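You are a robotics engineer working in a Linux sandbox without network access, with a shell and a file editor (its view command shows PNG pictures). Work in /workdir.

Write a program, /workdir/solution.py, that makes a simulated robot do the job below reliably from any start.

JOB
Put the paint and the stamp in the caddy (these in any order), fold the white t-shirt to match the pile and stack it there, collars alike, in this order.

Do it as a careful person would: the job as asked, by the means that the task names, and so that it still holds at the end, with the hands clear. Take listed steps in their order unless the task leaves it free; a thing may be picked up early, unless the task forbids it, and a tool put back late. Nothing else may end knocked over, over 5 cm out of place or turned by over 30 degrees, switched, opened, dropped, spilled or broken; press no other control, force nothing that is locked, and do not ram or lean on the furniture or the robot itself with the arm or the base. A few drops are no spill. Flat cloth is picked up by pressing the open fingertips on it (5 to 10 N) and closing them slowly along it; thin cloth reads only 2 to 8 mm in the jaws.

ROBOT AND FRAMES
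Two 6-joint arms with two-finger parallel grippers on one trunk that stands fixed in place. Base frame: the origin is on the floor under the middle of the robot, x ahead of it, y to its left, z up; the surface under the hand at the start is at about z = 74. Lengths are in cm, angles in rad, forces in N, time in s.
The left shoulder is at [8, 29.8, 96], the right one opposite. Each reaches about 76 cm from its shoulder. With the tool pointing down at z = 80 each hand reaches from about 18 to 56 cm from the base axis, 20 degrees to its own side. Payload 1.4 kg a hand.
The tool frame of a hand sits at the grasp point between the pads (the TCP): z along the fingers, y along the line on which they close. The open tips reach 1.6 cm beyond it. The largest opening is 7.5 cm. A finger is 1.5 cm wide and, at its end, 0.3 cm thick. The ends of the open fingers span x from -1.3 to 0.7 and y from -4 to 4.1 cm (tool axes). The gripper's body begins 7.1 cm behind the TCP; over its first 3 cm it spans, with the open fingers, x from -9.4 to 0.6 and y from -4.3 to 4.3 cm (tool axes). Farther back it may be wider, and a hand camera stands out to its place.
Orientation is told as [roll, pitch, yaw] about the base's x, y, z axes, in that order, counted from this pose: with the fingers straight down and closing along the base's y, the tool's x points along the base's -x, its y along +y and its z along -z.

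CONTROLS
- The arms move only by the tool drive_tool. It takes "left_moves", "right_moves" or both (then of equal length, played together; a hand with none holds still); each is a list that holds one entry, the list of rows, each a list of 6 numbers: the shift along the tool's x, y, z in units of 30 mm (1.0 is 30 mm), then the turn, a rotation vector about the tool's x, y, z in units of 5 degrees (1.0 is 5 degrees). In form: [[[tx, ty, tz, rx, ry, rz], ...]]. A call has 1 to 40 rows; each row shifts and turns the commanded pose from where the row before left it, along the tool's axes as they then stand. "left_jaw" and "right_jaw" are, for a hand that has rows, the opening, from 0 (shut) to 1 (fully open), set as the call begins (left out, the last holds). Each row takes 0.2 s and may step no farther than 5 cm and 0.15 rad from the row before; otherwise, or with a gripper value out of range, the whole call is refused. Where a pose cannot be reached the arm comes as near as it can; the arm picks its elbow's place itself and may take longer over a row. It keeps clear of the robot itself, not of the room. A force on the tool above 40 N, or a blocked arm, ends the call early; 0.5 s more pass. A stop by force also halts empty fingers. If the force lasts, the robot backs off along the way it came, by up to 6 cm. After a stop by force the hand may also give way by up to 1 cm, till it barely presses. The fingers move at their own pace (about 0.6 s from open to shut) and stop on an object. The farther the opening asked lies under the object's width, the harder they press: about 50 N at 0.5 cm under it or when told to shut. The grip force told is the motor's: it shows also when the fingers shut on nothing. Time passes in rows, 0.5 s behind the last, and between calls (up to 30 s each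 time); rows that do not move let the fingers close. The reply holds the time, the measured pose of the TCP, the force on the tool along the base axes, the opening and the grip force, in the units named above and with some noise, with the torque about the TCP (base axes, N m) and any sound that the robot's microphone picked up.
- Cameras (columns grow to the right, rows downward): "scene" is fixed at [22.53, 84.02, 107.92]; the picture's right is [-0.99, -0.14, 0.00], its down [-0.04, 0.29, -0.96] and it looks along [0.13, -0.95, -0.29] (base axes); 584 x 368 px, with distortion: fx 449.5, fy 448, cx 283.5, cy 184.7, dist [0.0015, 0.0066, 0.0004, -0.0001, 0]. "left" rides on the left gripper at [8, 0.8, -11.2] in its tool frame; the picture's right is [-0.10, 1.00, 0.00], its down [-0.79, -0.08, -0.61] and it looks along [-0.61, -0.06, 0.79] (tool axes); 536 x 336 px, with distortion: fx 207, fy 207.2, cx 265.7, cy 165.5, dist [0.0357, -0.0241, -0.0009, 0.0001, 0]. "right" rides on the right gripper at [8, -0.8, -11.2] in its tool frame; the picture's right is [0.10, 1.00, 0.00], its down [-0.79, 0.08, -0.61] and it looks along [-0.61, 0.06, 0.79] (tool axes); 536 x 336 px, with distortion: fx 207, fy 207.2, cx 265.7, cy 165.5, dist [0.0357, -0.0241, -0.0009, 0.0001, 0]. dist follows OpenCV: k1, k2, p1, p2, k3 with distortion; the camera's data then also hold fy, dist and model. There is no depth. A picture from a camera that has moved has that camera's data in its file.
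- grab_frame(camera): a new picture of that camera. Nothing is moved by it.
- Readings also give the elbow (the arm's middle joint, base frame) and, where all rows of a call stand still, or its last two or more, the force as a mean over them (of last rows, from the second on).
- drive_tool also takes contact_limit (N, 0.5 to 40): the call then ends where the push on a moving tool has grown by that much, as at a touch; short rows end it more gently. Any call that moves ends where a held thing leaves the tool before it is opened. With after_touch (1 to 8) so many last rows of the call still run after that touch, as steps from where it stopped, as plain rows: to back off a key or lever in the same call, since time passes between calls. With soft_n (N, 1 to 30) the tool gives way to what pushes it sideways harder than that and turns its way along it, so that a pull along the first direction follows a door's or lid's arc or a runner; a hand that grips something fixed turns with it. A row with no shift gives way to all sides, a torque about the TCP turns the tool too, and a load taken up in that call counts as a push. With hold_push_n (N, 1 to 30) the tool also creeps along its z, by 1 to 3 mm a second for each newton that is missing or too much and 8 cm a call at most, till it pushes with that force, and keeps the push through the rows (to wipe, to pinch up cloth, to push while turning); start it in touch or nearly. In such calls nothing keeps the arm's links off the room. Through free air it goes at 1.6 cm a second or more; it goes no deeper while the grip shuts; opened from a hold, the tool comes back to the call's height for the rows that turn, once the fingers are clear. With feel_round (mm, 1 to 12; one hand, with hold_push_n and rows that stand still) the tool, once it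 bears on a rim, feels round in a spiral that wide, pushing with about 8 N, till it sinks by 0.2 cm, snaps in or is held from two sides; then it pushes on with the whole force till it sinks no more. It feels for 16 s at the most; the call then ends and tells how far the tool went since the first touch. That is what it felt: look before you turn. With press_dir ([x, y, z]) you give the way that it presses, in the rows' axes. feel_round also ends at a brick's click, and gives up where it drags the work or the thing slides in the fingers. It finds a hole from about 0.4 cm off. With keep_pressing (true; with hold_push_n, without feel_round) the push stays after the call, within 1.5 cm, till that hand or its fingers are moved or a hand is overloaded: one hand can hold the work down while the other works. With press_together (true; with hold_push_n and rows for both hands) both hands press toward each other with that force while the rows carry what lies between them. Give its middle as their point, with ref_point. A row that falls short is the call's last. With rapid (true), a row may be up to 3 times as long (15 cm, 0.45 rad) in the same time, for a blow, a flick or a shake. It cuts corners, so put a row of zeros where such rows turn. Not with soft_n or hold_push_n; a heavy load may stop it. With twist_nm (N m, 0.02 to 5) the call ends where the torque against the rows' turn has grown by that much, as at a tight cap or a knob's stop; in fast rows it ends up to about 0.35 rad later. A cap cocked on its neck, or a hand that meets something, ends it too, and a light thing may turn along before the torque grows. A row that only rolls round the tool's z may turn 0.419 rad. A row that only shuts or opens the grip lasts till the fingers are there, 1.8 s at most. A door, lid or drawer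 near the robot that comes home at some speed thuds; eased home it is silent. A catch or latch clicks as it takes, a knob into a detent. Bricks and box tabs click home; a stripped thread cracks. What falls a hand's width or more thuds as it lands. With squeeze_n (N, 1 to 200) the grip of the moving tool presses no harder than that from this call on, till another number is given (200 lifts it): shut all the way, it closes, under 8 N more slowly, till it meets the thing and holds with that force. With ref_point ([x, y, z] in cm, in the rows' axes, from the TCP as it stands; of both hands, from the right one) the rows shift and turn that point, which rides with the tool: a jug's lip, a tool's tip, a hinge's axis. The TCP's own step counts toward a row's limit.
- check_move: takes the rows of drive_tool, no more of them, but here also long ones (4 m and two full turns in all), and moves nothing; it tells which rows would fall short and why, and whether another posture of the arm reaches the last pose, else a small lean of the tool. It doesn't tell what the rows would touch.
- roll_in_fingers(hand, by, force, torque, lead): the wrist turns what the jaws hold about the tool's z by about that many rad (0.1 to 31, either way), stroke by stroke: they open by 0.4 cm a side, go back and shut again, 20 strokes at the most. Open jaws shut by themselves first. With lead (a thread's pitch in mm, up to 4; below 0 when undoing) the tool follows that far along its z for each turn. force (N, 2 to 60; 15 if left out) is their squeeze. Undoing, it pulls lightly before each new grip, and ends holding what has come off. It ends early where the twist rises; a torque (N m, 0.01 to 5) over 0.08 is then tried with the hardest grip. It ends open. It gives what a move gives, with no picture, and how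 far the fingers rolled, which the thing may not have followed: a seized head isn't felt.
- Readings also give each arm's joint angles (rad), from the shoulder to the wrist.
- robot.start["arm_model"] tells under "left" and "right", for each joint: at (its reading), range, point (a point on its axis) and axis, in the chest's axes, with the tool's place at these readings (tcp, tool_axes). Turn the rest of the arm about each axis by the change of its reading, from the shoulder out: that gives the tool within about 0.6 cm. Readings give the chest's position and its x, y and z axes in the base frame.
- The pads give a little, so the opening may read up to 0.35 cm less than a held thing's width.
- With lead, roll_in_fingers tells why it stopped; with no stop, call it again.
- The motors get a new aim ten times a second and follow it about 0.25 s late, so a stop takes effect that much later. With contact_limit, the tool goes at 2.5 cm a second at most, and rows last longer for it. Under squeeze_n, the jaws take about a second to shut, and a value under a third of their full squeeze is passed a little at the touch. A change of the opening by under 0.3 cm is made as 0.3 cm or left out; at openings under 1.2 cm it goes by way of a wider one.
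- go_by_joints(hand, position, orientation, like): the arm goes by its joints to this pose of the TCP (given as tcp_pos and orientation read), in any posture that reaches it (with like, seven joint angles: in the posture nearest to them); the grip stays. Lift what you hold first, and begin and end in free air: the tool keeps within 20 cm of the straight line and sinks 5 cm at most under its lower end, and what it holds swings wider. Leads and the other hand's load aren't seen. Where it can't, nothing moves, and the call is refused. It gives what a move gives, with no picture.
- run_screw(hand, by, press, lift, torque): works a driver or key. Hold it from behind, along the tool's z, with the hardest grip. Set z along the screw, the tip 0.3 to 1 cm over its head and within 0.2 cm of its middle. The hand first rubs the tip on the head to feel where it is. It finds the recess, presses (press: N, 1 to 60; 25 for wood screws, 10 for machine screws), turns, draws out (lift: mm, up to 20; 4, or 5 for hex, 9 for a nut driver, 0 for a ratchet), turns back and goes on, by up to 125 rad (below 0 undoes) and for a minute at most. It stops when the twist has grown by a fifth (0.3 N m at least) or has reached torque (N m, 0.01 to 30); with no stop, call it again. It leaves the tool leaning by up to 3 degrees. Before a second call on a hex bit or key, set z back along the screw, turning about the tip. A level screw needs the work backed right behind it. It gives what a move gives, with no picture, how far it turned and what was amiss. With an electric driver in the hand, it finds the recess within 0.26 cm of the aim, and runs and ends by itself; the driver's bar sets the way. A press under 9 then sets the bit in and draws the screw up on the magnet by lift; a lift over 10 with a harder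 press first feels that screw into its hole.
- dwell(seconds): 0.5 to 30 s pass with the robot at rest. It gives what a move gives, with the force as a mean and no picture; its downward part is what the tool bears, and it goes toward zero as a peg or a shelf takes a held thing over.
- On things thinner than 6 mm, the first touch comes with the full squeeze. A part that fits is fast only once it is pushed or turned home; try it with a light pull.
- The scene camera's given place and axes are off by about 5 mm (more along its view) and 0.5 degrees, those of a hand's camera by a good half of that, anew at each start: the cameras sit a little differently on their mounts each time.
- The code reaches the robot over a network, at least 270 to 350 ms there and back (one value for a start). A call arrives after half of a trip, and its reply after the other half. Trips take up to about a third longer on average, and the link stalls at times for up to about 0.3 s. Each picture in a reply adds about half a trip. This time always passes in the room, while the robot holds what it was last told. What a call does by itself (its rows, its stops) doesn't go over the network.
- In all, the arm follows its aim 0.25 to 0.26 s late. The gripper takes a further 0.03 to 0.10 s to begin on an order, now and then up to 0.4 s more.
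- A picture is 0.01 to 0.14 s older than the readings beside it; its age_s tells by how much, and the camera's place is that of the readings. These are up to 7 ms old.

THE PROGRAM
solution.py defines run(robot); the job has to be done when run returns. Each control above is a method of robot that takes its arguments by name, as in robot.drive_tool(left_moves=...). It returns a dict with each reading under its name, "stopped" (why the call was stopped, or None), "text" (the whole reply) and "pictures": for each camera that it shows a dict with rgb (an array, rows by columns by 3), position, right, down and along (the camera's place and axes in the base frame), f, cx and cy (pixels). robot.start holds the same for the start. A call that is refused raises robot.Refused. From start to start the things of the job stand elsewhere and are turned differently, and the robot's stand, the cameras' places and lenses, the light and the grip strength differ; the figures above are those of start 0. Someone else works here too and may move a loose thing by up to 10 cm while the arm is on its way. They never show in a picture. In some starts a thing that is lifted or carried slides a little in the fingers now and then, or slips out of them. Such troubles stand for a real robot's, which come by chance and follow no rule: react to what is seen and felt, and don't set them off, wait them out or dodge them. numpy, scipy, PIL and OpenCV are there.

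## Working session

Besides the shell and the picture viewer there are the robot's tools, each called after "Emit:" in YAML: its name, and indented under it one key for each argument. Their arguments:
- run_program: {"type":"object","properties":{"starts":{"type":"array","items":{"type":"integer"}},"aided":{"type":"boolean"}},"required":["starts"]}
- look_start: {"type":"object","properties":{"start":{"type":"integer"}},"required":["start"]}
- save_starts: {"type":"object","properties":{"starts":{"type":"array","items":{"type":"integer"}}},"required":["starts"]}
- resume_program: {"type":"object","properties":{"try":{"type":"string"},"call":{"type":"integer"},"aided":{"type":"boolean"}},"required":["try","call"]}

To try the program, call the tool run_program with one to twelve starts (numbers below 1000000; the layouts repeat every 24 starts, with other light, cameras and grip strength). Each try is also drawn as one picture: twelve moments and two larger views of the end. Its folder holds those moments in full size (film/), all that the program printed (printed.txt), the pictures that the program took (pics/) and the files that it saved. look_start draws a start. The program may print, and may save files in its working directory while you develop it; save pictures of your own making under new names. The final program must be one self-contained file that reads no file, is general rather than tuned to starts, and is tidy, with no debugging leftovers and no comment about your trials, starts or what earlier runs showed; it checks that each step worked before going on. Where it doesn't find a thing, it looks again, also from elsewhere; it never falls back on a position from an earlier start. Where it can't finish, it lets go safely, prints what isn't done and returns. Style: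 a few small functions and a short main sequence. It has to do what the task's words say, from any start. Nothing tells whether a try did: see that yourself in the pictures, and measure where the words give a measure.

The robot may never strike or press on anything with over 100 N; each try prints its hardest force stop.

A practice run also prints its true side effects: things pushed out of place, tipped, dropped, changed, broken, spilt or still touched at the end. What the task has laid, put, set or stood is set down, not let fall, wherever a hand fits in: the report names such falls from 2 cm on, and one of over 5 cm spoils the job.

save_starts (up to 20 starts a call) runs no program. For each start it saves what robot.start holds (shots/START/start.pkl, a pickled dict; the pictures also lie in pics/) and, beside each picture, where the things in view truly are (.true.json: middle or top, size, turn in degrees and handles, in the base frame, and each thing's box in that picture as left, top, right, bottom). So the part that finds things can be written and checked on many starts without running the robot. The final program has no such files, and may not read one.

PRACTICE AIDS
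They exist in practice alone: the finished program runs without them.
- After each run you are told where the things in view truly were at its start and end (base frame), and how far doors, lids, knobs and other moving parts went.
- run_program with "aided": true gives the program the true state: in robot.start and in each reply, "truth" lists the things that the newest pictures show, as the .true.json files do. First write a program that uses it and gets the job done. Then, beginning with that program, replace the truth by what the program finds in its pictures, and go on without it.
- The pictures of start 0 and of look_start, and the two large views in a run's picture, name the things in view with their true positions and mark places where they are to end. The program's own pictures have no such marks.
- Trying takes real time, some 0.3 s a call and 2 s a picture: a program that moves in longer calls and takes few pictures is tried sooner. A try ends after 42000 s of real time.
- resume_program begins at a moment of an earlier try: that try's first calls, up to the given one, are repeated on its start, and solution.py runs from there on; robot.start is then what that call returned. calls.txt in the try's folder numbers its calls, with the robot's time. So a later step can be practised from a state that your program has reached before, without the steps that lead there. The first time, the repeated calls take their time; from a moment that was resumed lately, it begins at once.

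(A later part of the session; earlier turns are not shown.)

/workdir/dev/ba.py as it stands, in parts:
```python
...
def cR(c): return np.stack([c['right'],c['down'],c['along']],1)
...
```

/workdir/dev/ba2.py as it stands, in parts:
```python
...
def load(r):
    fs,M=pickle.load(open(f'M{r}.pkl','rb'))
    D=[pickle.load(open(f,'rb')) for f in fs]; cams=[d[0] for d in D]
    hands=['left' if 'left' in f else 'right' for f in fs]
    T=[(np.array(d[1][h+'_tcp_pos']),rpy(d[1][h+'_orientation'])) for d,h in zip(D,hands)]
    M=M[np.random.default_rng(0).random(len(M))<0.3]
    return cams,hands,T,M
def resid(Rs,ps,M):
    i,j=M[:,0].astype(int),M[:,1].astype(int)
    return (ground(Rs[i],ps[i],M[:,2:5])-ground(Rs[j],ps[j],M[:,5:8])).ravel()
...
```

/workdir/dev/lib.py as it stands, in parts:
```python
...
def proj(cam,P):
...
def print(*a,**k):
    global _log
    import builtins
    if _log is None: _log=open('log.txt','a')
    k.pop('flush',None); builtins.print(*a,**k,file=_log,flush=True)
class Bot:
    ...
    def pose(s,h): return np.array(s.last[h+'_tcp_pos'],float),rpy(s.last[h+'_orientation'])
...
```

```bash
cd /workdir/dev; cat > ba3.py <<'E'
from ba2 import *
def fkv(sg,q):
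    fore=q[:,1]+q[:,2]-0.2403; ph=np.pi-(q[:,3]+fore+0.2403); o=0*ph
    r=2+26.4*np.sin(q[:,1])+25.22*np.sin(fore)+7.39*np.sin(ph); h=26.4*np.cos(q[:,1])+25.22*np.cos(fore)-7.39*np.cos(ph)
    ex=np.stack([-np.cos(ph),o,-np.sin(ph)],1); e3=np.stack([np.sin(ph),o,-np.cos(ph)],1); ey=np.stack([o,o+1,o],1)
    c5,s5,c6,s6=np.cos(q[:,4:5]),np.sin(q[:,4:5]),np.cos(q[:,5:6]),np.sin(q[:,5:6])
    z=c5*e3+s5*ey; y=c5*ey-s5*e3
    M=np.stack([c6*ex-s6*y,s6*ex+c6*y,z],2); Z=Rot.from_euler('z',q[:,0]).as_matrix()
    R=Z@M
    return np.stack([o+6,30*sg,o+96],1)+np.einsum('nij,nj->ni',Z,np.stack([r,o,h],1))-R@np.array([-4.39,0,-16.65]),R
if __name__=='__main__':
  for r in sys.argv[1:]:
    cams,hands,T,M=load(r); n=len(cams)
    R_=np.array([cR(c) for c in cams]); p_=np.array([c['position'] for c in cams]); tcp=np.array([t[0] for t in T]); TR=np.array([t[1] for t in T])
    Rs,ps=pickle.load(open(f'P{r}.pkl','rb'))
    e=np.hypot(*resid(Rs,ps,M).reshape(-1,2).T); print('start',r,'free median',np.median(e).round(3),'out',(e>0.3).mean().round(3)); M=M[e<0.3]
    Q=np.array([ik(h,*t)[0] for h,t in zip(hands,T)]); hi=np.array([h=='right' for h in hands]).astype(int); sg=1-2*hi
    Rc=TR.transpose(0,2,1)@R_; pc=np.einsum('nji,nj->ni',TR,p_-tcp)
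    fore=Q[:,1]+Q[:,2]-0.2403; ph=np.pi-(Q[:,3]+fore+0.2403)
    G=np.stack([np.sin(Q[:,1]),np.sin(fore),np.sin(ph)],1)
    for name,idx in [('joint',range(6)),('joint+cam',range(12)),('joint+cam+sag',range(15)),('joint+cam+sag+base',range(21))]:
        idx=list(idx); pri=np.array([.05]*6+[.005]*3+[.25]*3+[.03]*3+[.01]*3+[.5]*3)
        def poses(x):
            X=np.zeros((2,21)); X[:,idx]=x.reshape(2,-1); X=X[hi]
            q=Q+X[:,:6]; t4=X[:,14]*G[:,2]; q[:,3]-=-t4; q[:,2]+=X[:,13]*G[:,1]; q[:,1]+=X[:,12]*(G[:,0]+0.6*G[:,1])
            p,R=fkv(sg,q)
            B=Rot.from_rotvec(X[:,15:18]).as_matrix(); b=np.stack([0*sg+6,30*sg,0*sg+90],1); p=b+X[:,18:21]+np.einsum('nij,nj->ni',B,p-b); R=B@R
            return R@Rot.from_rotvec(X[:,6:9]).as_matrix()@Rc, p+np.einsum('nij,nj->ni',R,pc+X[:,9:12])
        def f(x): return np.r_[resid(*poses(x),M)/0.3,(x.reshape(2,-1)/pri[idx]).ravel()]
        s=least_squares(f,np.zeros(2*len(idx)),x_scale=np.tile(pri[idx],2))
        e=np.hypot(*resid(*poses(s.x),M).reshape(-1,2).T)
        print('  ',name,'median',np.median(e).round(3),'p95',np.percentile(e,95).round(3))
        if name!='joint+cam': 
          for x in s.x.reshape(2,-1): print('      ',np.degrees(x[:6]).round(1),np.degrees(x[6:9]).round(1),x[9:12],np.degrees(x[12:18]).round(1),x[18:])
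E
python3 ba3.py 0 1 4 17 19
```

```text
start 0 free median 0.038 out 0.001
   joint median 0.276 p95 0.659
       [ 0.8  0.9 -1.   1.3 -0.3  2.3] [] [] [] []
       [ 0.7  0.3 -0.  -1.1 -0.6 -0.3] [] [] [] []
   joint+cam median 0.188 p95 0.415
   joint+cam+sag median 0.166 p95 0.372
       [ 0.5 -0.9 -0.6  1.3 -0.2  2.6] [ 0.1 -0.4 -0.1] [-0.07  0.3   0.53] [0.6 0.7 1.1] []
       [ 0.9 -1.2  0.9 -1.2 -0.7 -0.4] [ 0.1 -0.2 -0.1] [-0.15  0.42  0.33] [0.6 0.  0.7] []
   joint+cam+sag+base median 0.155 p95 0.331
       [ 0.7 -0.6  0.2  1.3 -0.3  2.6] [ 0.1 -0.3 -0. ] [-0.05  0.3   0.12] [ 0.4 -0.4  0.6  0.2 -0.1  0. ] [ 0.05  0.03 -0.37]
       [ 0.9  0.2  0.5 -1.3 -0.7 -0.4] [ 0.2 -0.1 -0. ] [-0.17  0.48  0.39] [ 0.4 -0.3  0.7  0.1 -0.8  0. ] [-0.05 -0.03 -0.11]
start 1 free median 0.058 out 0.011
   joint median 0.406 p95 0.927
       [-2.   0.9 -1.7 -2.4  2.  -0.6] [] [] [] []
       [-1.6  0.5  0.3 -0.1 -1.5 -0.1] [] [] [] []
   joint+cam median 0.207 p95 0.456
   joint+cam+sag median 0.188 p95 0.413
       [-2.2 -1.  -0.9 -3.7  2.2 -0.5] [ 0.1 -0.2 -0.2] [ 0.13  0.43 -0.24] [0.7 1.6 0.6] []
       [-0.8  0.1  1.2  1.2 -1.7 -0.5] [-0.1 -0.5  0. ] [-0.3  -0.13  0.42] [ 0.3 -1.5  0.4] []
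   joint+cam+sag+base median 0.168 p95 0.344
       [-1.9 -0.1 -0.4 -3.7  2.1 -0.4] [-0.  -0.2 -0.2] [ 0.18  0.38 -0.14] [ 0.4  0.5  0.5  0.2 -0.7 -0.1] [-0.09 -0.13 -0.13]
       [-1.   0.9  0.9  1.  -1.6 -0.5] [ 0.  -0.4 -0. ] [-0.31 -0.    0.43] [ 0.1 -1.3  0.4  0.1 -0.8 -0. ] [ 0.09  0.13 -0.41]
start 4 free median 0.049 out 0.011
   joint median 0.517 p95 1.149
       [ 2.6  0.6 -1.3  2.8  1.6 -0.5] [] [] [] []
       [ 1.8  1.3 -3.8 -0.5  1.6  2.8] [] [] [] []
   joint+cam median 0.223 p95 0.522
   joint+cam+sag median 0.201 p95 0.473
       [ 2.2 -1.2 -0.1  1.9  1.2 -0.4] [-0.4 -0.3 -0.1] [-0.02  0.39 -0.04] [0.7 1.  1. ] []
       [ 2.3 -0.9  0.2 -2.7  1.5  2.5] [ 0.1 -0.5 -0.1] [ 0.2   0.13 -0.21] [ 0.7 -0.7  0.9] []
   joint+cam+sag+base median 0.17 p95 0.404
       [ 2.1 -0.1  0.8  2.   1.1 -0.4] [-0.4 -0.3 -0.1] [ 0.05  0.35 -0.09] [ 0.4 -0.6  0.7  0.2 -0.7  0.1] [ 0.11 -0.05 -0.25]
       [ 1.8  0.2  0.1 -3.3  1.6  2.5] [ 0.3 -0.5 -0.1] [ 0.17  0.23 -0.18] [ 0.4 -0.7  0.9 -0.  -0.7  0.1] [-0.11  0.05  0.17]
start 17 free median 0.181 out 0.296
   joint median 0.266 p95 0.618
       [ 3.5  0.9 -0.9  6.   1.3  1.9] [] [] [] []
       [ 1.5  0.5 -0.7  0.1  1.  -4.8] [] [] [] []
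   joint+cam median 0.188 p95 0.414
   joint+cam+sag median 0.161 p95 0.363
       [ 1.8  0.4 -1.1  6.7  1.5  2.1] [ 0.2 -0.2 -0.1] [-0.32  0.28  0.44] [0.3 0.2 1.5] []
       [ 1.7 -1.4  1.  -0.   0.6 -5. ] [-0.1 -0.2  0. ] [-0.3   0.17  0.34] [ 0.9 -0.2  1.1] []
   joint+cam+sag+base median 0.139 p95 0.301
       [ 1.6  0.6 -0.4  6.8  1.5  2.2] [ 0.2 -0.1 -0.1] [-0.32  0.27  0.01] [ 0.3 -0.7  1.   0.2 -0.3  0.1] [ 0.1   0.47 -0.61]
       [ 2.   0.7  1.  -0.3  0.7 -5.1] [ 0.  -0.2 -0. ] [-0.22  0.28  0.29] [ 0.3 -1.1  0.8  0.2 -1.2  0.1] [-0.1  -0.47 -0.28]
start 19 free median 0.09 out 0.109
   joint median 0.42 p95 1.076
       [ 0.7  0.8 -0.1  2.2 -4.  -2.4] [] [] [] []
       [-1.6  1.8 -1.2  4.5  2.3 -0.4] [] [] [] []
   joint+cam median 0.302 p95 0.736
   joint+cam+sag median 0.237 p95 0.564
       [ 0.3 -3.9 -0.3  1.4 -3.5 -2.2] [ 0.3 -0.2 -0.1] [-0.45  0.05  0.98] [1.6 3.4 1.9] []
       [-0.7 -2.3  0.5  4.5  2.1 -1. ] [-0.2 -0.1  0. ] [-0.63 -0.28  1.18] [1.2 0.5 2.1] []
   joint+cam+sag+base median 0.158 p95 0.342
       [ 0.2  0.8  0.2  1.7 -3.7 -2.1] [ 0.1 -0.2  0. ] [-0.2  -0.03  0.13] [ 0.3 -0.1  0.6  0.1 -1.2  0. ] [-0.03  0.47 -0.32]
       [-1.3  0.9 -0.2  4.8  2.5 -1.1] [ 0.3 -0.2 -0. ] [-0.45  0.09  0.26] [ 0.2 -0.6  0.8  0.  -0.9 -0.1] [ 0.03 -0.47 -0.69]
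```

```bash
cd /workdir/dev; cat > ba4.py <<'E'
from ba3 import *
def blobs(c):
    f=cv2.GaussianBlur(c['rgb'].astype('f4')+4,(0,0),0.8); a=np.log(f[...,0]/f[...,1]); b=np.log(f[...,2]/f[...,1])
    return {'paint':(a>0.9)&(f[...,0]>70),'stamp':(b<-0.3)&(a>0.15)&(a<0.7)&(f[...,0]>50),'caddy':(a<-0.5)&(f[...,2]>25)}
def ray(c,u,v):
    K=np.array([[c['f'],0,c['cx']],[0,c['fy'],c['cy']],[0,0,1]])
    p=cv2.undistortPoints(np.array([[[u,v]]],float),K,c['dist'])[0,0]; return np.r_[p,1]
OUT={}
for r in sys.argv[1:]:
    cams,hands,T,M=load(r); n=len(cams)
    R_=np.array([cR(c) for c in cams]); p_=np.array([c['position'] for c in cams]); tcp=np.array([t[0] for t in T]); TR=np.array([t[1] for t in T])
    tr={}
    for f in glob.glob(f'../shots/{r}/pics/*.true.json'):
        for t in json.load(open(f))['things']:
            if 'centre' in t: tr[t['name']]=np.array(t['centre'])
    obs=[]
    for k,c in enumerate(cams):
        for nm,m in blobs(c).items():
            u,v=proj(c,tr[nm]); 
            m=cv2.morphologyEx(m.astype('u1'),cv2.MORPH_CLOSE,np.ones((3,3)))
            yy,xx=np.nonzero(m); dist=np.linalg.norm(tr[nm]-c['position']); rad=207/dist*(12 if nm=='caddy' else 7)+10
            s=np.hypot(xx-u,yy-v)<rad
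            if s.sum()>60 and yy[s].min()>2 and xx[s].min()>2 and xx[s].max()<533 and (yy[s].max()<130) and nm!='caddy':
                obs.append((k,nm,ray(c,xx[s].mean(),yy[s].mean())))
    ok=np.array([o[0] for o in obs]); on=np.array([['paint','stamp'].index(o[1]) for o in obs]); orr=np.array([o[2] for o in obs]); op=np.array([tr[o[1]] for o in obs])
    def poses(x):
        x=x[:6*n].reshape(n,6); dR=Rot.from_rotvec(x[:,:3]).as_matrix()
        return dR@R_, tcp+x[:,3:]+np.einsum('nij,nj->ni',dR,p_-tcp)
    def oerr(x):
        Rs,ps=poses(x); d=np.einsum('nij,nj->ni',Rs[ok],orr); z=op[:,2]+x[-2:][on]
        return (ps[ok,:2]+d[:,:2]*((z-ps[ok,2])/d[:,2])[:,None]-op[:,:2]).ravel()
    def f(x,w):
        Rs,ps=poses(x); sc=np.mean(p_[:,2]-74)/np.mean(ps[:,2]-74)
        return np.r_[resid(Rs,ps,M)*sc*np.repeat(w,2)/0.1,oerr(x)*ow/0.15,(x[:6*n].reshape(n,6)/[.1,.1,.1,3,3,1]).ravel()]
    x=np.zeros(6*n+2); w=np.ones(len(M)); ow=np.ones(2*len(ok))
    for it in range(12):
        r0=f(x,w); J=np.stack([(f(x+1e-5*e,w)-r0)/1e-5 for e in np.eye(len(x))],1)
        x=x-np.linalg.solve(J.T@J+1e-6*np.eye(len(x)),J.T@r0)
        e=np.hypot(*resid(*poses(x),M).reshape(-1,2).T); w=1/np.sqrt(1+(e/max(0.15,1/(it+1)**2))**2); ow=1/np.sqrt(1+(oerr(x)/0.3)**2)
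    print('start',r,np.median(e).round(3),len(ok),np.median(abs(oerr(x))).round(2),x[-2:])
    OUT[r]=(hands,tcp,TR,x[:6*n].reshape(n,6),p_,R_)
    x=x[:6*n].reshape(n,6)
    for h in('left','right'):
        ks=[k for k in range(n) if hands[k]==h]; A=[]
        for k in ks:
            q=ik(h,*T[k])[0]
            Z=Rz(-q[0]); A.append(np.r_[q,np.degrees(Z@x[k,:3]),Z@x[k,3:]])
        A=np.array(A); print(h,'arm-plane rot',A[:,6:9].mean(0),'+-',A[:,6:9].std(0),' dp',A[:,9:].mean(0),'+-',A[:,9:].std(0))
        if r==sys.argv[1]: print(A.round(1))
pickle.dump(OUT,open('true_poses.pkl','wb'))
E
python3 ba4.py 17 0 1 4 19
```

```text
start 17 0.04 12 0.07 [-1.88 -0.66]
left arm-plane rot [0.97 6.18 2.44] +- [0.27 0.13 0.17]  dp [-0.5   1.17 -0.45] +- [0.37 0.72 0.28]
[[ 0.3  0.2  1.4  1.5  0.   0.   1.1  6.1  2.3 -0.1 -0.   0. ]
 [ 0.1  0.3  1.9  0.9 -0.   0.6  1.3  6.1  2.5 -0.   0.6 -0.1]
 [ 0.   0.7  1.2  1.  -0.   0.   0.9  6.2  2.7 -0.2  0.6 -0.4]
 [-0.4  0.8  0.9  1.  -0.  -0.   0.6  6.2  2.7 -0.4  1.3 -1. ]
 [-0.4  0.1  1.9  0.7  0.   0.   0.6  6.1  2.5 -0.2  1.2 -0.8]
 [-0.8  0.2  1.6  1.2  0.  -1.   1.3  6.1  2.5 -0.9  1.8 -0.2]
 [-0.7  0.8  1.   0.9  0.  -0.   0.9  6.3  2.3 -0.7  1.8 -0.7]
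 [-1.   0.6  1.1  1.2  0.  -0.6  1.   6.4  2.5 -1.2  2.1 -0.6]
 [-1.   0.4  1.4  1.1  0.  -0.   1.2  6.4  2.2 -1.1  2.1 -0.3]
 [-0.4  0.5  1.5  0.9 -0.   0.8  1.2  6.3  2.3 -0.4  1.6 -0.5]
 [-0.2  0.4  1.1  1.3  0.   0.   0.9  6.1  2.5 -0.3  0.8 -0.5]
 [ 0.1  0.6  1.3  0.9  0.  -1.1  0.5  6.2  2.6 -0.3 -0.1 -0.9]
 [-0.8  0.5  1.3  1.1  0.  -0.   1.3  6.3  2.3 -0.8  2.  -0.3]
 [-0.6  0.1  1.6  1.3  0.  -0.8  1.3  5.9  2.1 -0.5  1.3 -0.1]
 [-0.   0.   1.6  1.3  0.  -0.   0.6  6.1  2.4 -0.2  0.5 -0.4]]
right arm-plane rot [ 1.17 -0.57 -4.22] +- [0.91 0.34 0.29]  dp [ 0.32  0.1  -0.14] +- [0.52 0.21 0.15]
[[-0.4  0.5  1.5  1.4  0.   0.   0.2 -1.1 -4.6  1.1  0.1 -0.3]
 [-0.1  0.2  1.7  1.1  0.  -1.   1.2 -0.8 -4.6  1.1 -0.4 -0. ]
 [-0.   0.5  1.2  1.1 -0.  -0.   2.7 -0.7 -4.   0.6  0.1  0.1]
 [ 0.3  0.8  1.   1.   0.  -0.7  2.1 -0.5 -3.9  0.6 -0.1  0.1]
 [ 0.3  0.3  1.9  0.7  0.  -0.   1.5 -0.6 -4.2  0.3 -0.1 -0.1]
 [ 0.7  0.3  1.4  1.3 -0.   0.2  0.9 -0.4 -4.4 -0.2  0.3 -0.1]
 [ 0.7  0.7  1.1  0.9 -0.   0.   1.9 -0.3 -3.6 -0.1  0.4 -0.2]
 [ 0.9  0.5  1.5  0.8  0.  -1.   1.4 -0.1 -4.1 -0.  -0.1 -0.2]
 [ 1.   0.5  1.6  0.9  0.  -0.   0.5 -0.1 -4.4 -0.4  0.3 -0.4]
 [ 0.5  0.8  1.1  1.2 -0.  -0.2  0.2 -0.7 -4.5  0.2  0.1 -0.3]
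 [ 0.2  0.7  1.2  1.2 -0.  -0.   0.4 -0.8 -4.5  0.5  0.1 -0.2]
 [-0.2  0.6  1.3  0.8  0.  -0.7  2.6 -0.5 -3.8  1.1  0.2  0.1]
 [ 0.8  0.5  1.6  0.8  0.  -0.   1.6 -0.2 -4.  -0.2  0.3 -0.2]
 [ 0.6  0.1  1.8  1.1 -0.   0.9  1.  -0.7 -4.1 -0.4  0.2 -0.1]
 [-0.   0.5  1.5  1.4 -0.   0.  -0.6 -1.3 -4.4  0.7  0.1 -0.3]]
start 0 0.036 15 0.1 [-1.52 -0.66]
left arm-plane rot [-0.74  0.84  2.96] +- [0.29 0.1  0.16]  dp [-0.02  0.3  -0.11] +- [0.03 0.15 0.14]
right arm-plane rot [-0.87 -1.27  0.13] +- [0.29 0.25 0.21]  dp [ 0.48  0.24 -0.26] +- [0.21 0.18 0.18]
start 1 0.051 15 0.09 [-1.25 -1.07]
left arm-plane rot [ 2.52 -3.65  0.15] +- [0.24 0.17 0.25]  dp [0.06 0.04 0.25] +- [0.45 0.57 0.26]
right arm-plane rot [-1.68  0.43 -0.01] +- [0.26 0.24 0.37]  dp [ 0.48 -0.13 -0.69] +- [0.11 0.26 0.12]
start 4 0.046 12 0.04 [-1.44 -1.04]
left arm-plane rot [ 1.93  1.58 -0.51] +- [0.34 0.24 0.2 ]  dp [-0.09  0.65 -0.33] +- [0.24 0.47 0.17]
right arm-plane rot [ 0.23 -4.13  1.72] +- [0.7  0.38 0.21]  dp [-0.27  1.06  0.4 ] +- [0.55 0.53 0.33]
start 19 0.05 5 0.03 [-1.11 -1.62]
left arm-plane rot [-2.75  1.82 -1.91] +- [0.56 0.27 0.41]  dp [ 0.18  0.08 -0.06] +- [0.21 0.25 0.32]
right arm-plane rot [ 2.05  4.16 -1.27] +- [0.27 0.34 0.46]  dp [-0.06 -1.49 -0.22] +- [0.77 0.47 0.34]
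```

```bash
cd /workdir/dev; cat > ba5.py <<'E'
from ba3 import *
OUT=pickle.load(open('true_poses.pkl','rb'))
for r,(hands,tcp,TR,x,p_,R_) in OUT.items():
  for h in('left','right'):
    ks=[k for k in range(len(hands)) if hands[k]==h]
    Q=np.array([ik(h,tcp[k],TR[k])[0] for k in ks]); sg=np.ones(len(ks))*(1 if h=='left' else -1)
    dR=Rot.from_rotvec(x[ks,:3]).as_matrix(); Rt=dR@TR[ks]; pt=tcp[ks]+x[ks,3:]
    fore=Q[:,1]+Q[:,2]-0.2403; ph=np.pi-(Q[:,3]+fore+0.2403)
    dirn=np.sign(np.diff(Q,axis=0,prepend=Q[:1]))
    pri=np.array([.03,.01,.01,.06,.06,.06]+[.005]*3+[.25]*3+[.02]*3+[3]*3+[.005]*6)
    for bl in(0,1):
      def res(X):
        q=Q+X[:6]+bl*dirn*X[18:24]; q[:,3]+=X[14]*np.sin(ph); q[:,2]+=X[13]*np.sin(fore); q[:,1]+=X[12]*(np.sin(Q[:,1])+0.6*np.sin(fore))
        p,R=fkv(sg,q); p=p+X[15:18]+R@X[9:12]; R=R@Rot.from_rotvec(X[6:9]).as_matrix()
        return np.degrees(Rot.from_matrix(R@Rt.transpose(0,2,1)).as_rotvec()),p-pt
      def f(X):
        a,b=res(X); return np.r_[a.ravel()/0.15,b.ravel()/0.1,X/pri]
      X=least_squares(f,np.zeros(24),x_scale=pri).x; a,b=res(X)
      if bl: print('      with backlash',a.std(0),b.std(0),np.degrees(X[18:]))
      else: print(r,h[0],'res',a.std(0),b.std(0),'q',np.degrees(X[:6]).round(1),'cam',np.degrees(X[6:9]).round(1),X[9:12].round(1),'sag',np.degrees(X[12:15]).round(1),'base',X[15:18].round(1))
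E
python3 ba5.py
```

```text
17 l res [0.16 0.05 0.15] [0.04 0.09 0.04] q [ 0.   0.  -0.3  6.5  1.4  2.2] cam [-0. -0. -0.] [-0.3  0.2 -0.1] sag [ 0.3 -0.5  0.4] base [ 2.1  0.1 -0.6]
      with backlash [0.15 0.06 0.11] [0.04 0.07 0.04] [-0.08 -0.02  0.01  0.01 -0.05 -0.07]
17 r res [0.4  0.14 0.14] [0.08 0.09 0.12] q [ 0.4  0.   0.  -1.3  0.2 -4.9] cam [-0.1  0.1  0. ] [-0.1  0.3 -0. ] sag [0.1 0.3 1.1] base [ 0.1 -0.9  0. ]
      with backlash [0.37 0.14 0.1 ] [0.08 0.07 0.1 ] [-0.08 -0.03  0.05  0.18  0.12 -0.02]
0 l res [0.09 0.04 0.13] [0.05 0.08 0.09] q [ 0.5 -0.1 -0.2  1.  -0.1  2.6] cam [ 0.  -0.2 -0. ] [-0.1  0.2  0. ] sag [ 0.3 -0.2  0.2] base [ 0.2 -0.1 -0. ]
      with backlash [0.08 0.06 0.05] [0.04 0.02 0.08] [-0.12 -0.05  0.01 -0.01 -0.04 -0.04]
0 r res [0.27 0.1  0.12] [0.07 0.08 0.07] q [ 0.5 -0.2  0.  -1.8 -1.  -0.3] cam [-0.   0.2 -0. ] [-0.1  0.4  0.1] sag [0.1 0.2 0.9] base [-0.2 -0.3 -0.1]
      with backlash [0.25 0.1  0.07] [0.06 0.04 0.06] [-0.1  -0.02  0.05  0.13  0.08 -0.02]
1 l res [0.23 0.07 0.13] [0.06 0.09 0.19] q [-0.1 -0.3 -0.3 -4.4  2.4 -0.5] cam [-0.1 -0.  -0. ] [ 0.1  0.3 -0.3] sag [0.4 0.9 0.2] base [-1.7 -0.4  0.1]
      with backlash [0.21 0.1  0.07] [0.05 0.08 0.16] [-0.1  -0.14  0.01 -0.03 -0.05 -0.03]
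1 r res [0.26 0.09 0.12] [0.06 0.09 0.06] q [ 0.5 -0.4 -0.   0.2 -1.8 -0.2] cam [-0.1 -0.1  0. ] [-0.3 -0.   0.1] sag [0.1 0.5 0.8] base [ 0.5  0.3 -0.5]
      with backlash [0.24 0.09 0.09] [0.05 0.07 0.05] [-0.08 -0.05 -0.01  0.13  0.07 -0.02]
4 l res [0.3  0.08 0.16] [0.05 0.13 0.15] q [-0.6 -1.1 -0.2  1.5  1.6 -0.4] cam [-0.4 -0.2 -0. ] [-0.1  0.3 -0.6] sag [0.4 1.2 0.1] base [ 1.2 -0.  -0.9]
      with backlash [0.27 0.1  0.08] [0.06 0.1  0.12] [-0.13 -0.12  0.01 -0.04 -0.1  -0.05]
4 r res [0.24 0.17 0.14] [0.1  0.13 0.1 ] q [-1.  -1.  -0.  -4.1  1.   2.7] cam [ 0.1 -0.3 -0. ] [ 0.1  0.2 -0.6] sag [0.3 0.7 1.3] base [-1.9  1.  -0.4]
      with backlash [0.21 0.15 0.11] [0.08 0.11 0.1 ] [-0.1  -0.01  0.03  0.18  0.06 -0.03]
19 l res [0.43 0.12 0.15] [0.14 0.09 0.2 ] q [ 1.   0.4 -0.4  1.6 -3.2 -2.2] cam [0.2 0.  0. ] [-0.1 -0.1  0.4] sag [ 0.4 -0.1 -0.2] base [0.6 0.2 0.7]
      with backlash [0.39 0.17 0.1 ] [0.12 0.08 0.17] [-0.11 -0.11  0.09 -0.01 -0.14 -0.02]
19 r res [0.29 0.13 0.14] [0.09 0.09 0.11] q [-0.7  0.6 -0.1  3.9  2.  -0.9] cam [0.1 0.1 0. ] [-0.3  0.1  0.3] sag [ 0.1 -0.6  1.1] base [ 1.7 -1.3  0.1]
      with backlash [0.27 0.12 0.1 ] [0.11 0.06 0.09] [-0.08 -0.01  0.09  0.14  0.07 -0.01]
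```

```bash
cd /workdir/dev; cat > plank.py <<'E'
from ba4 import ray,cR,pickle,np
def rr(s,u,v):
    c=pickle.load(open(f'../shots/{s}/start.pkl','rb'))['pictures']['scene']; return c['position'],cR(c)@ray(c,u,v)
def tri(L):
    A=np.zeros((3,3));b=np.zeros(3)
    for p,d in L:
        d=d/np.linalg.norm(d);M=np.eye(3)-np.outer(d,d);A+=M;b+=M@p
    return np.linalg.solve(A,b)
print('top front left',tri([rr(0,408,283),rr(5,517,194),rr(3,558,158)]))
print('bot front left',tri([rr(0,405,336),rr(5,515,219),rr(3,555,186)]))
print('top front right',tri([rr(0,370,131),rr(5,115,179),rr(3,166,157),rr(1,216,158)]))
E
python3 plank.py
cat > p1_geom.py <<'E'
"""Put the paint and the stamp in the caddy, then fold the white t-shirt and stack it on the pile.

Lengths are in cm.  "World" poses lie in a frame that is calibrated on the grain of the table;
"read" poses are those that the robot reports and is steered by.
"""
import cv2
import numpy as np
from scipy import ndimage
from scipy.optimize import least_squares, minimize
from scipy.spatial import cKDTree
from scipy.spatial.transform import Rotation

HANDS = ("left", "right")
TABLE = 74.0
UP = np.array([0.0, 0.0, 1.0])


class Failed(Exception):
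    """A step that could not be done."""


# ---------------------------------------------------------------- geometry and the arms

BASE = {"left": np.array([6.0, 30.0, 96.0]), "right": np.array([6.0, -30.0, 96.0])}
UPPER, FORE, WRIST, KINK = 26.4, 25.22, 7.39, 0.2403
TOOL = np.array([4.39, 0.0, 16.65])
DOWN = np.diag([-1.0, 1.0, -1.0])
TIP = 1.6


def other(hand):
    return HANDS[hand == "left"]


def unit(v):
    return np.asarray(v, float) / (np.linalg.norm(v) + 1e-12)


def way(angle):
    return np.array([np.cos(angle), np.sin(angle)])


def heading(v):
    return float(np.arctan2(v[1], v[0]))


def perp(v):
    return np.array([-v[1], v[0]])


def wrap(angle):
    return (angle + np.pi) % (2 * np.pi) - np.pi


def at(xy, height):
    return np.array([xy[0], xy[1], TABLE + height])


def turn(vector):
    return Rotation.from_rotvec(vector).as_matrix()


def azimuth(hand, p):
    return heading(np.asarray(p)[:2] - BASE[hand][:2])


def attitude(yaw, tilt=0.0, toward=None):
    """Tool axes: fingers down and turned by yaw, their tips swung by tilt toward a heading."""
    axis = -perp(way(yaw if toward is None else toward))
    return turn(np.r_[axis, 0] * tilt) @ turn(UP * yaw) @ DOWN


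def joints(hand, p, R):
    """The joint angles of a pose, and how far inside their ranges they lie."""
    w = p - R @ TOOL - BASE[hand]
    swing = heading(w)
    M = turn(-UP * swing) @ R
    side, pitch = np.arcsin(np.clip(M[1, 2], -1, 1)), np.arctan2(M[0, 2], -M[2, 2])
    r, h = np.hypot(w[0], w[1]) - 2 - WRIST * np.sin(pitch), w[2] + WRIST * np.cos(pitch)
    span = np.hypot(r, h)
    bend = np.arccos(np.clip((span ** 2 - UPPER ** 2 - FORE ** 2) / (2 * UPPER * FORE), -1, 1))
    lift = np.arctan2(r, h) - np.arctan2(FORE * np.sin(bend), UPPER + FORE * np.cos(bend))
    nod = np.pi - pitch - lift - bend - KINK
    roll = heading(np.array([-np.cos(pitch), 0, -np.sin(pitch)]) @ M)
    room = min((UPPER + FORE - span) / 12, lift + 1.536, 2.059 - lift, 2.6 - bend,
               1.536 - abs(nod), 1.536 - abs(side), 2.059 - abs(roll))
    return np.array([swing, lift, bend, nod, side, roll]), room


def chain(hand, q):
    """Shoulder, elbow, wrist, hand and TCP of an arm, and the tool's axes."""
    swing, lift, bend, nod, side, roll = q
    pitch = np.pi - nod - lift - bend - KINK
    steps = [(2, np.pi / 2), (UPPER, lift), (FORE, lift + bend), (WRIST, np.pi - pitch)]
    Z = turn(UP * swing)
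    points = BASE[hand] + np.cumsum([[n * np.sin(a), 0, n * np.cos(a)] for n, a in steps], 0) @ Z.T
    R = Z @ Rotation.from_euler("YXZ", [-pitch, side, roll]).as_matrix() @ DOWN
    return np.vstack([points, points[-1] + R @ TOOL]), R


# Expected sizes of an arm's errors: joint offsets, sag, shift of its base, camera mount.
ERROR_SIZE = np.array([.015, .01, .01, .06, .06, .06] + [.015, .015, .015, .01] + [2.5, 2.5, 1.]
                      + [.005] * 3 + [.25] * 3)


def corrected(hand, pose, error, q=None):
    """Where a read pose truly lies, given the arm's errors."""
    q = joints(hand, *pose)[0] if q is None else q
    fore, pitch = np.sin(q[1] + q[2]), np.sin(q[1] + q[2] + q[3] + KINK)
    sag = error[6:10] * [np.sin(q[1]) + 0.6 * fore, fore, pitch, np.sin(q[5])]
    (read, read_axes), (true, true_axes) = chain(hand, q), chain(hand, q + error[:6] + np.r_[0, sag, 0])
    return pose[0] + true[-1] - read[-1] + error[10:13], true_axes @ read_axes.T @ pose[1]
E
python3 - <<'E'
exec(open('p1_geom.py').read())
rng=np.random.default_rng(0)
for i in range(4):
    p=np.array([35,10,85.])+rng.normal(size=3)*3;R=attitude(rng.normal()*.6,rng.normal()*.4,rng.normal())
    q,m=joints('left',p,R);P,R2=chain('left',q);print(q.round(2),m,abs(P[-1]-p).max(),abs(R2-R).max())
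E
```

```text
top front left [15.61 42.35 85.64]
bot front left [15.49 42.76 79.74]
top front right [ 16.03 -43.76  85.81]
[-0.47  0.67  1.19  1.19 -0.16  0.52] 0.3449650511474516 0.0 2.3592239273284576e-16
[-0.46  0.88  0.99  1.25 -0.12 -0.31] 0.28304837697888563 1.7763568394002505e-15 1.1102230246251565e-16
[-0.68  0.64  1.49  0.98 -0.08  0.23] 0.5601749947347248 1.0658141036401503e-14 1.1102230246251565e-16
[-0.32  0.64  1.36  1.12 -0.16  1.12] 0.4174397741418212 7.105427357601002e-15 2.220446049250313e-16
```

```bash
cd /workdir/dev; cat > col.py <<'E'
from lib import *
from builtins import print
import glob
ims=[]
for s in [0,3,5,9,16,19,21,22]:
  d=pickle.load(open(f'../shots/{s}/start.pkl','rb'))
  for h in('left','right'):
    f=cv2.GaussianBlur(d['pictures'][h]['rgb'].astype('f4')+4,(0,0),1); a=np.log(f[...,0]/f[...,1]); b=np.log(f[...,2]/f[...,1]); ok=f.max(-1)>60
    H=np.histogram2d(b[ok],a[ok],200,[[-1.3,0.7],[-0.9,1.1]])[0]
    im=cv2.applyColorMap(np.clip(np.log1p(H)*35,0,255).astype('u1'),cv2.COLORMAP_INFERNO); im=cv2.resize(im,(300,300))
    cv2.line(im,(135,0),(135,300),(80,80,80));cv2.line(im,(0,195),(300,195),(80,80,80));cv2.putText(im,f'{s}{h}',(3,14),0,.5,(255,255,255)); ims.append(im)
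cv2.imwrite('v.png',np.vstack([np.hstack(ims[i*4:i*4+4]) for i in range(4)]))
for s in range(24):
  d=pickle.load(open(f'../shots/{s}/start.pkl','rb')); l=f'{s} '
  for h in('left','right'):
    c=d['pictures'][h]
    f=cv2.GaussianBlur(c['rgb'].astype('f4')+4,(0,0),1); a=np.log(f[...,0]/f[...,1]); b=np.log(f[...,2]/f[...,1]); ok=f.max(-1)>60
    for t in json.load(open(f'../shots/{s}/pics/000_{h}.true.json'))['things']:
        if t['name'].startswith('white') and 'box' in t:
            x0,y0,x1,y1=t['box']; x0=max(x0,0);y0=max(y0,0); sl=np.s_[y0:y1,x0:x1]; A=a[sl][ok[sl]];B=b[sl][ok[sl]];L=f[sl][ok[sl]][:,1]
            th=(np.percentile(A,10)+np.percentile(A,90))/2; w=A<th
            l+=f'| {h} white {np.median(A[w]):.2f} {np.median(B[w]):.2f} G{np.median(L[w]):.0f} table-white {np.median(A[~w])-np.median(A[w]):.2f} {np.median(B[~w])-np.median(B[w]):.2f} G{np.median(L[~w]):.0f}'
  print(l)
E
python3 col.py
```

```text
0 | left white 0.02 0.04 G128 table-white 0.40 0.09 G93| right white 0.03 0.01 G156 table-white 0.38 0.12 G101
1 | left white 0.01 0.05 G195 table-white 0.34 0.09 G156| right white -0.03 0.08 G176 table-white 0.34 0.11 G137
2 | left white 0.01 0.05 G154 table-white 0.36 0.09 G112| right white 0.02 0.05 G146 table-white 0.36 0.10 G114
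3 | left white -0.03 0.06 G179 table-white 0.36 0.09 G130| right white 0.01 0.03 G129 table-white 0.36 0.10 G89
4 | left white 0.03 0.06 G170 table-white 0.34 0.09 G128| right white -0.02 0.09 G184 table-white 0.34 0.10 G140
5 | left white 0.11 0.03 G99 table-white 0.22 0.05 G82| right white 0.01 0.05 G140 table-white 0.36 0.12 G99
6 | left white -0.00 0.09 G149 table-white 0.35 0.11 G114| right white -0.01 0.08 G154 table-white 0.36 0.11 G118
7 | left white -0.02 0.08 G207 table-white 0.34 0.10 G167| right white 0.00 0.03 G152 table-white 0.32 0.11 G125
8 | left white -0.02 0.07 G176 table-white 0.36 0.10 G135| right white -0.01 0.06 G146 table-white 0.38 0.11 G96
9 | left white -0.01 0.06 G182 table-white 0.36 0.08 G140| right white 0.03 0.04 G180 table-white 0.36 0.09 G132
10 | left white 0.05 0.08 G125 table-white 0.33 0.07 G114| right white 0.01 0.06 G168 table-white 0.35 0.10 G130
11 | left white 0.02 0.05 G168 table-white 0.36 0.09 G124| right white 0.02 0.04 G169 table-white 0.36 0.09 G129
12 | left white 0.06 0.02 G169 table-white 0.35 0.10 G121| right white 0.04 0.03 G161 table-white 0.34 0.11 G127
13 | left white -0.04 0.10 G134 table-white 0.39 0.11 G102| right white 0.02 0.06 G162 table-white 0.39 0.11 G109
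14 | left white -0.01 0.07 G160 table-white 0.37 0.10 G116| right white 0.00 0.06 G162 table-white 0.37 0.11 G109
15 | left white -0.01 0.10 G160 table-white 0.36 0.10 G123| right white 0.00 0.09 G174 table-white 0.36 0.11 G130
16 | left white -0.06 0.08 G193 table-white 0.35 0.09 G147| right white -0.24 0.17 G178 table-white 0.36 0.10 G133
17 | left white 0.01 0.04 G200 table-white 0.35 0.09 G146| right white 0.05 0.02 G183 table-white 0.35 0.10 G131
18 | left white -0.00 0.04 G144 table-white 0.38 0.11 G96| right white 0.03 0.02 G172 table-white 0.38 0.11 G118
19 | left white 0.04 0.08 G178 table-white 0.34 0.08 G137| right white 0.01 0.08 G150 table-white 0.36 0.10 G110
20 | left white 0.01 0.07 G175 table-white 0.35 0.09 G142| right white -0.02 0.09 G159 table-white 0.35 0.10 G128
21 | left white 0.11 0.01 G108 table-white 0.23 0.04 G88| right white 0.02 0.03 G147 table-white 0.36 0.11 G101
22 | left white 0.03 0.05 G148 table-white 0.36 0.11 G110| right white -0.00 0.08 G165 table-white 0.36 0.11 G115
23 | left white 0.04 0.03 G192 table-white 0.34 0.09 G130| right white 0.03 0.05 G145 table-white 0.36 0.10 G108
```

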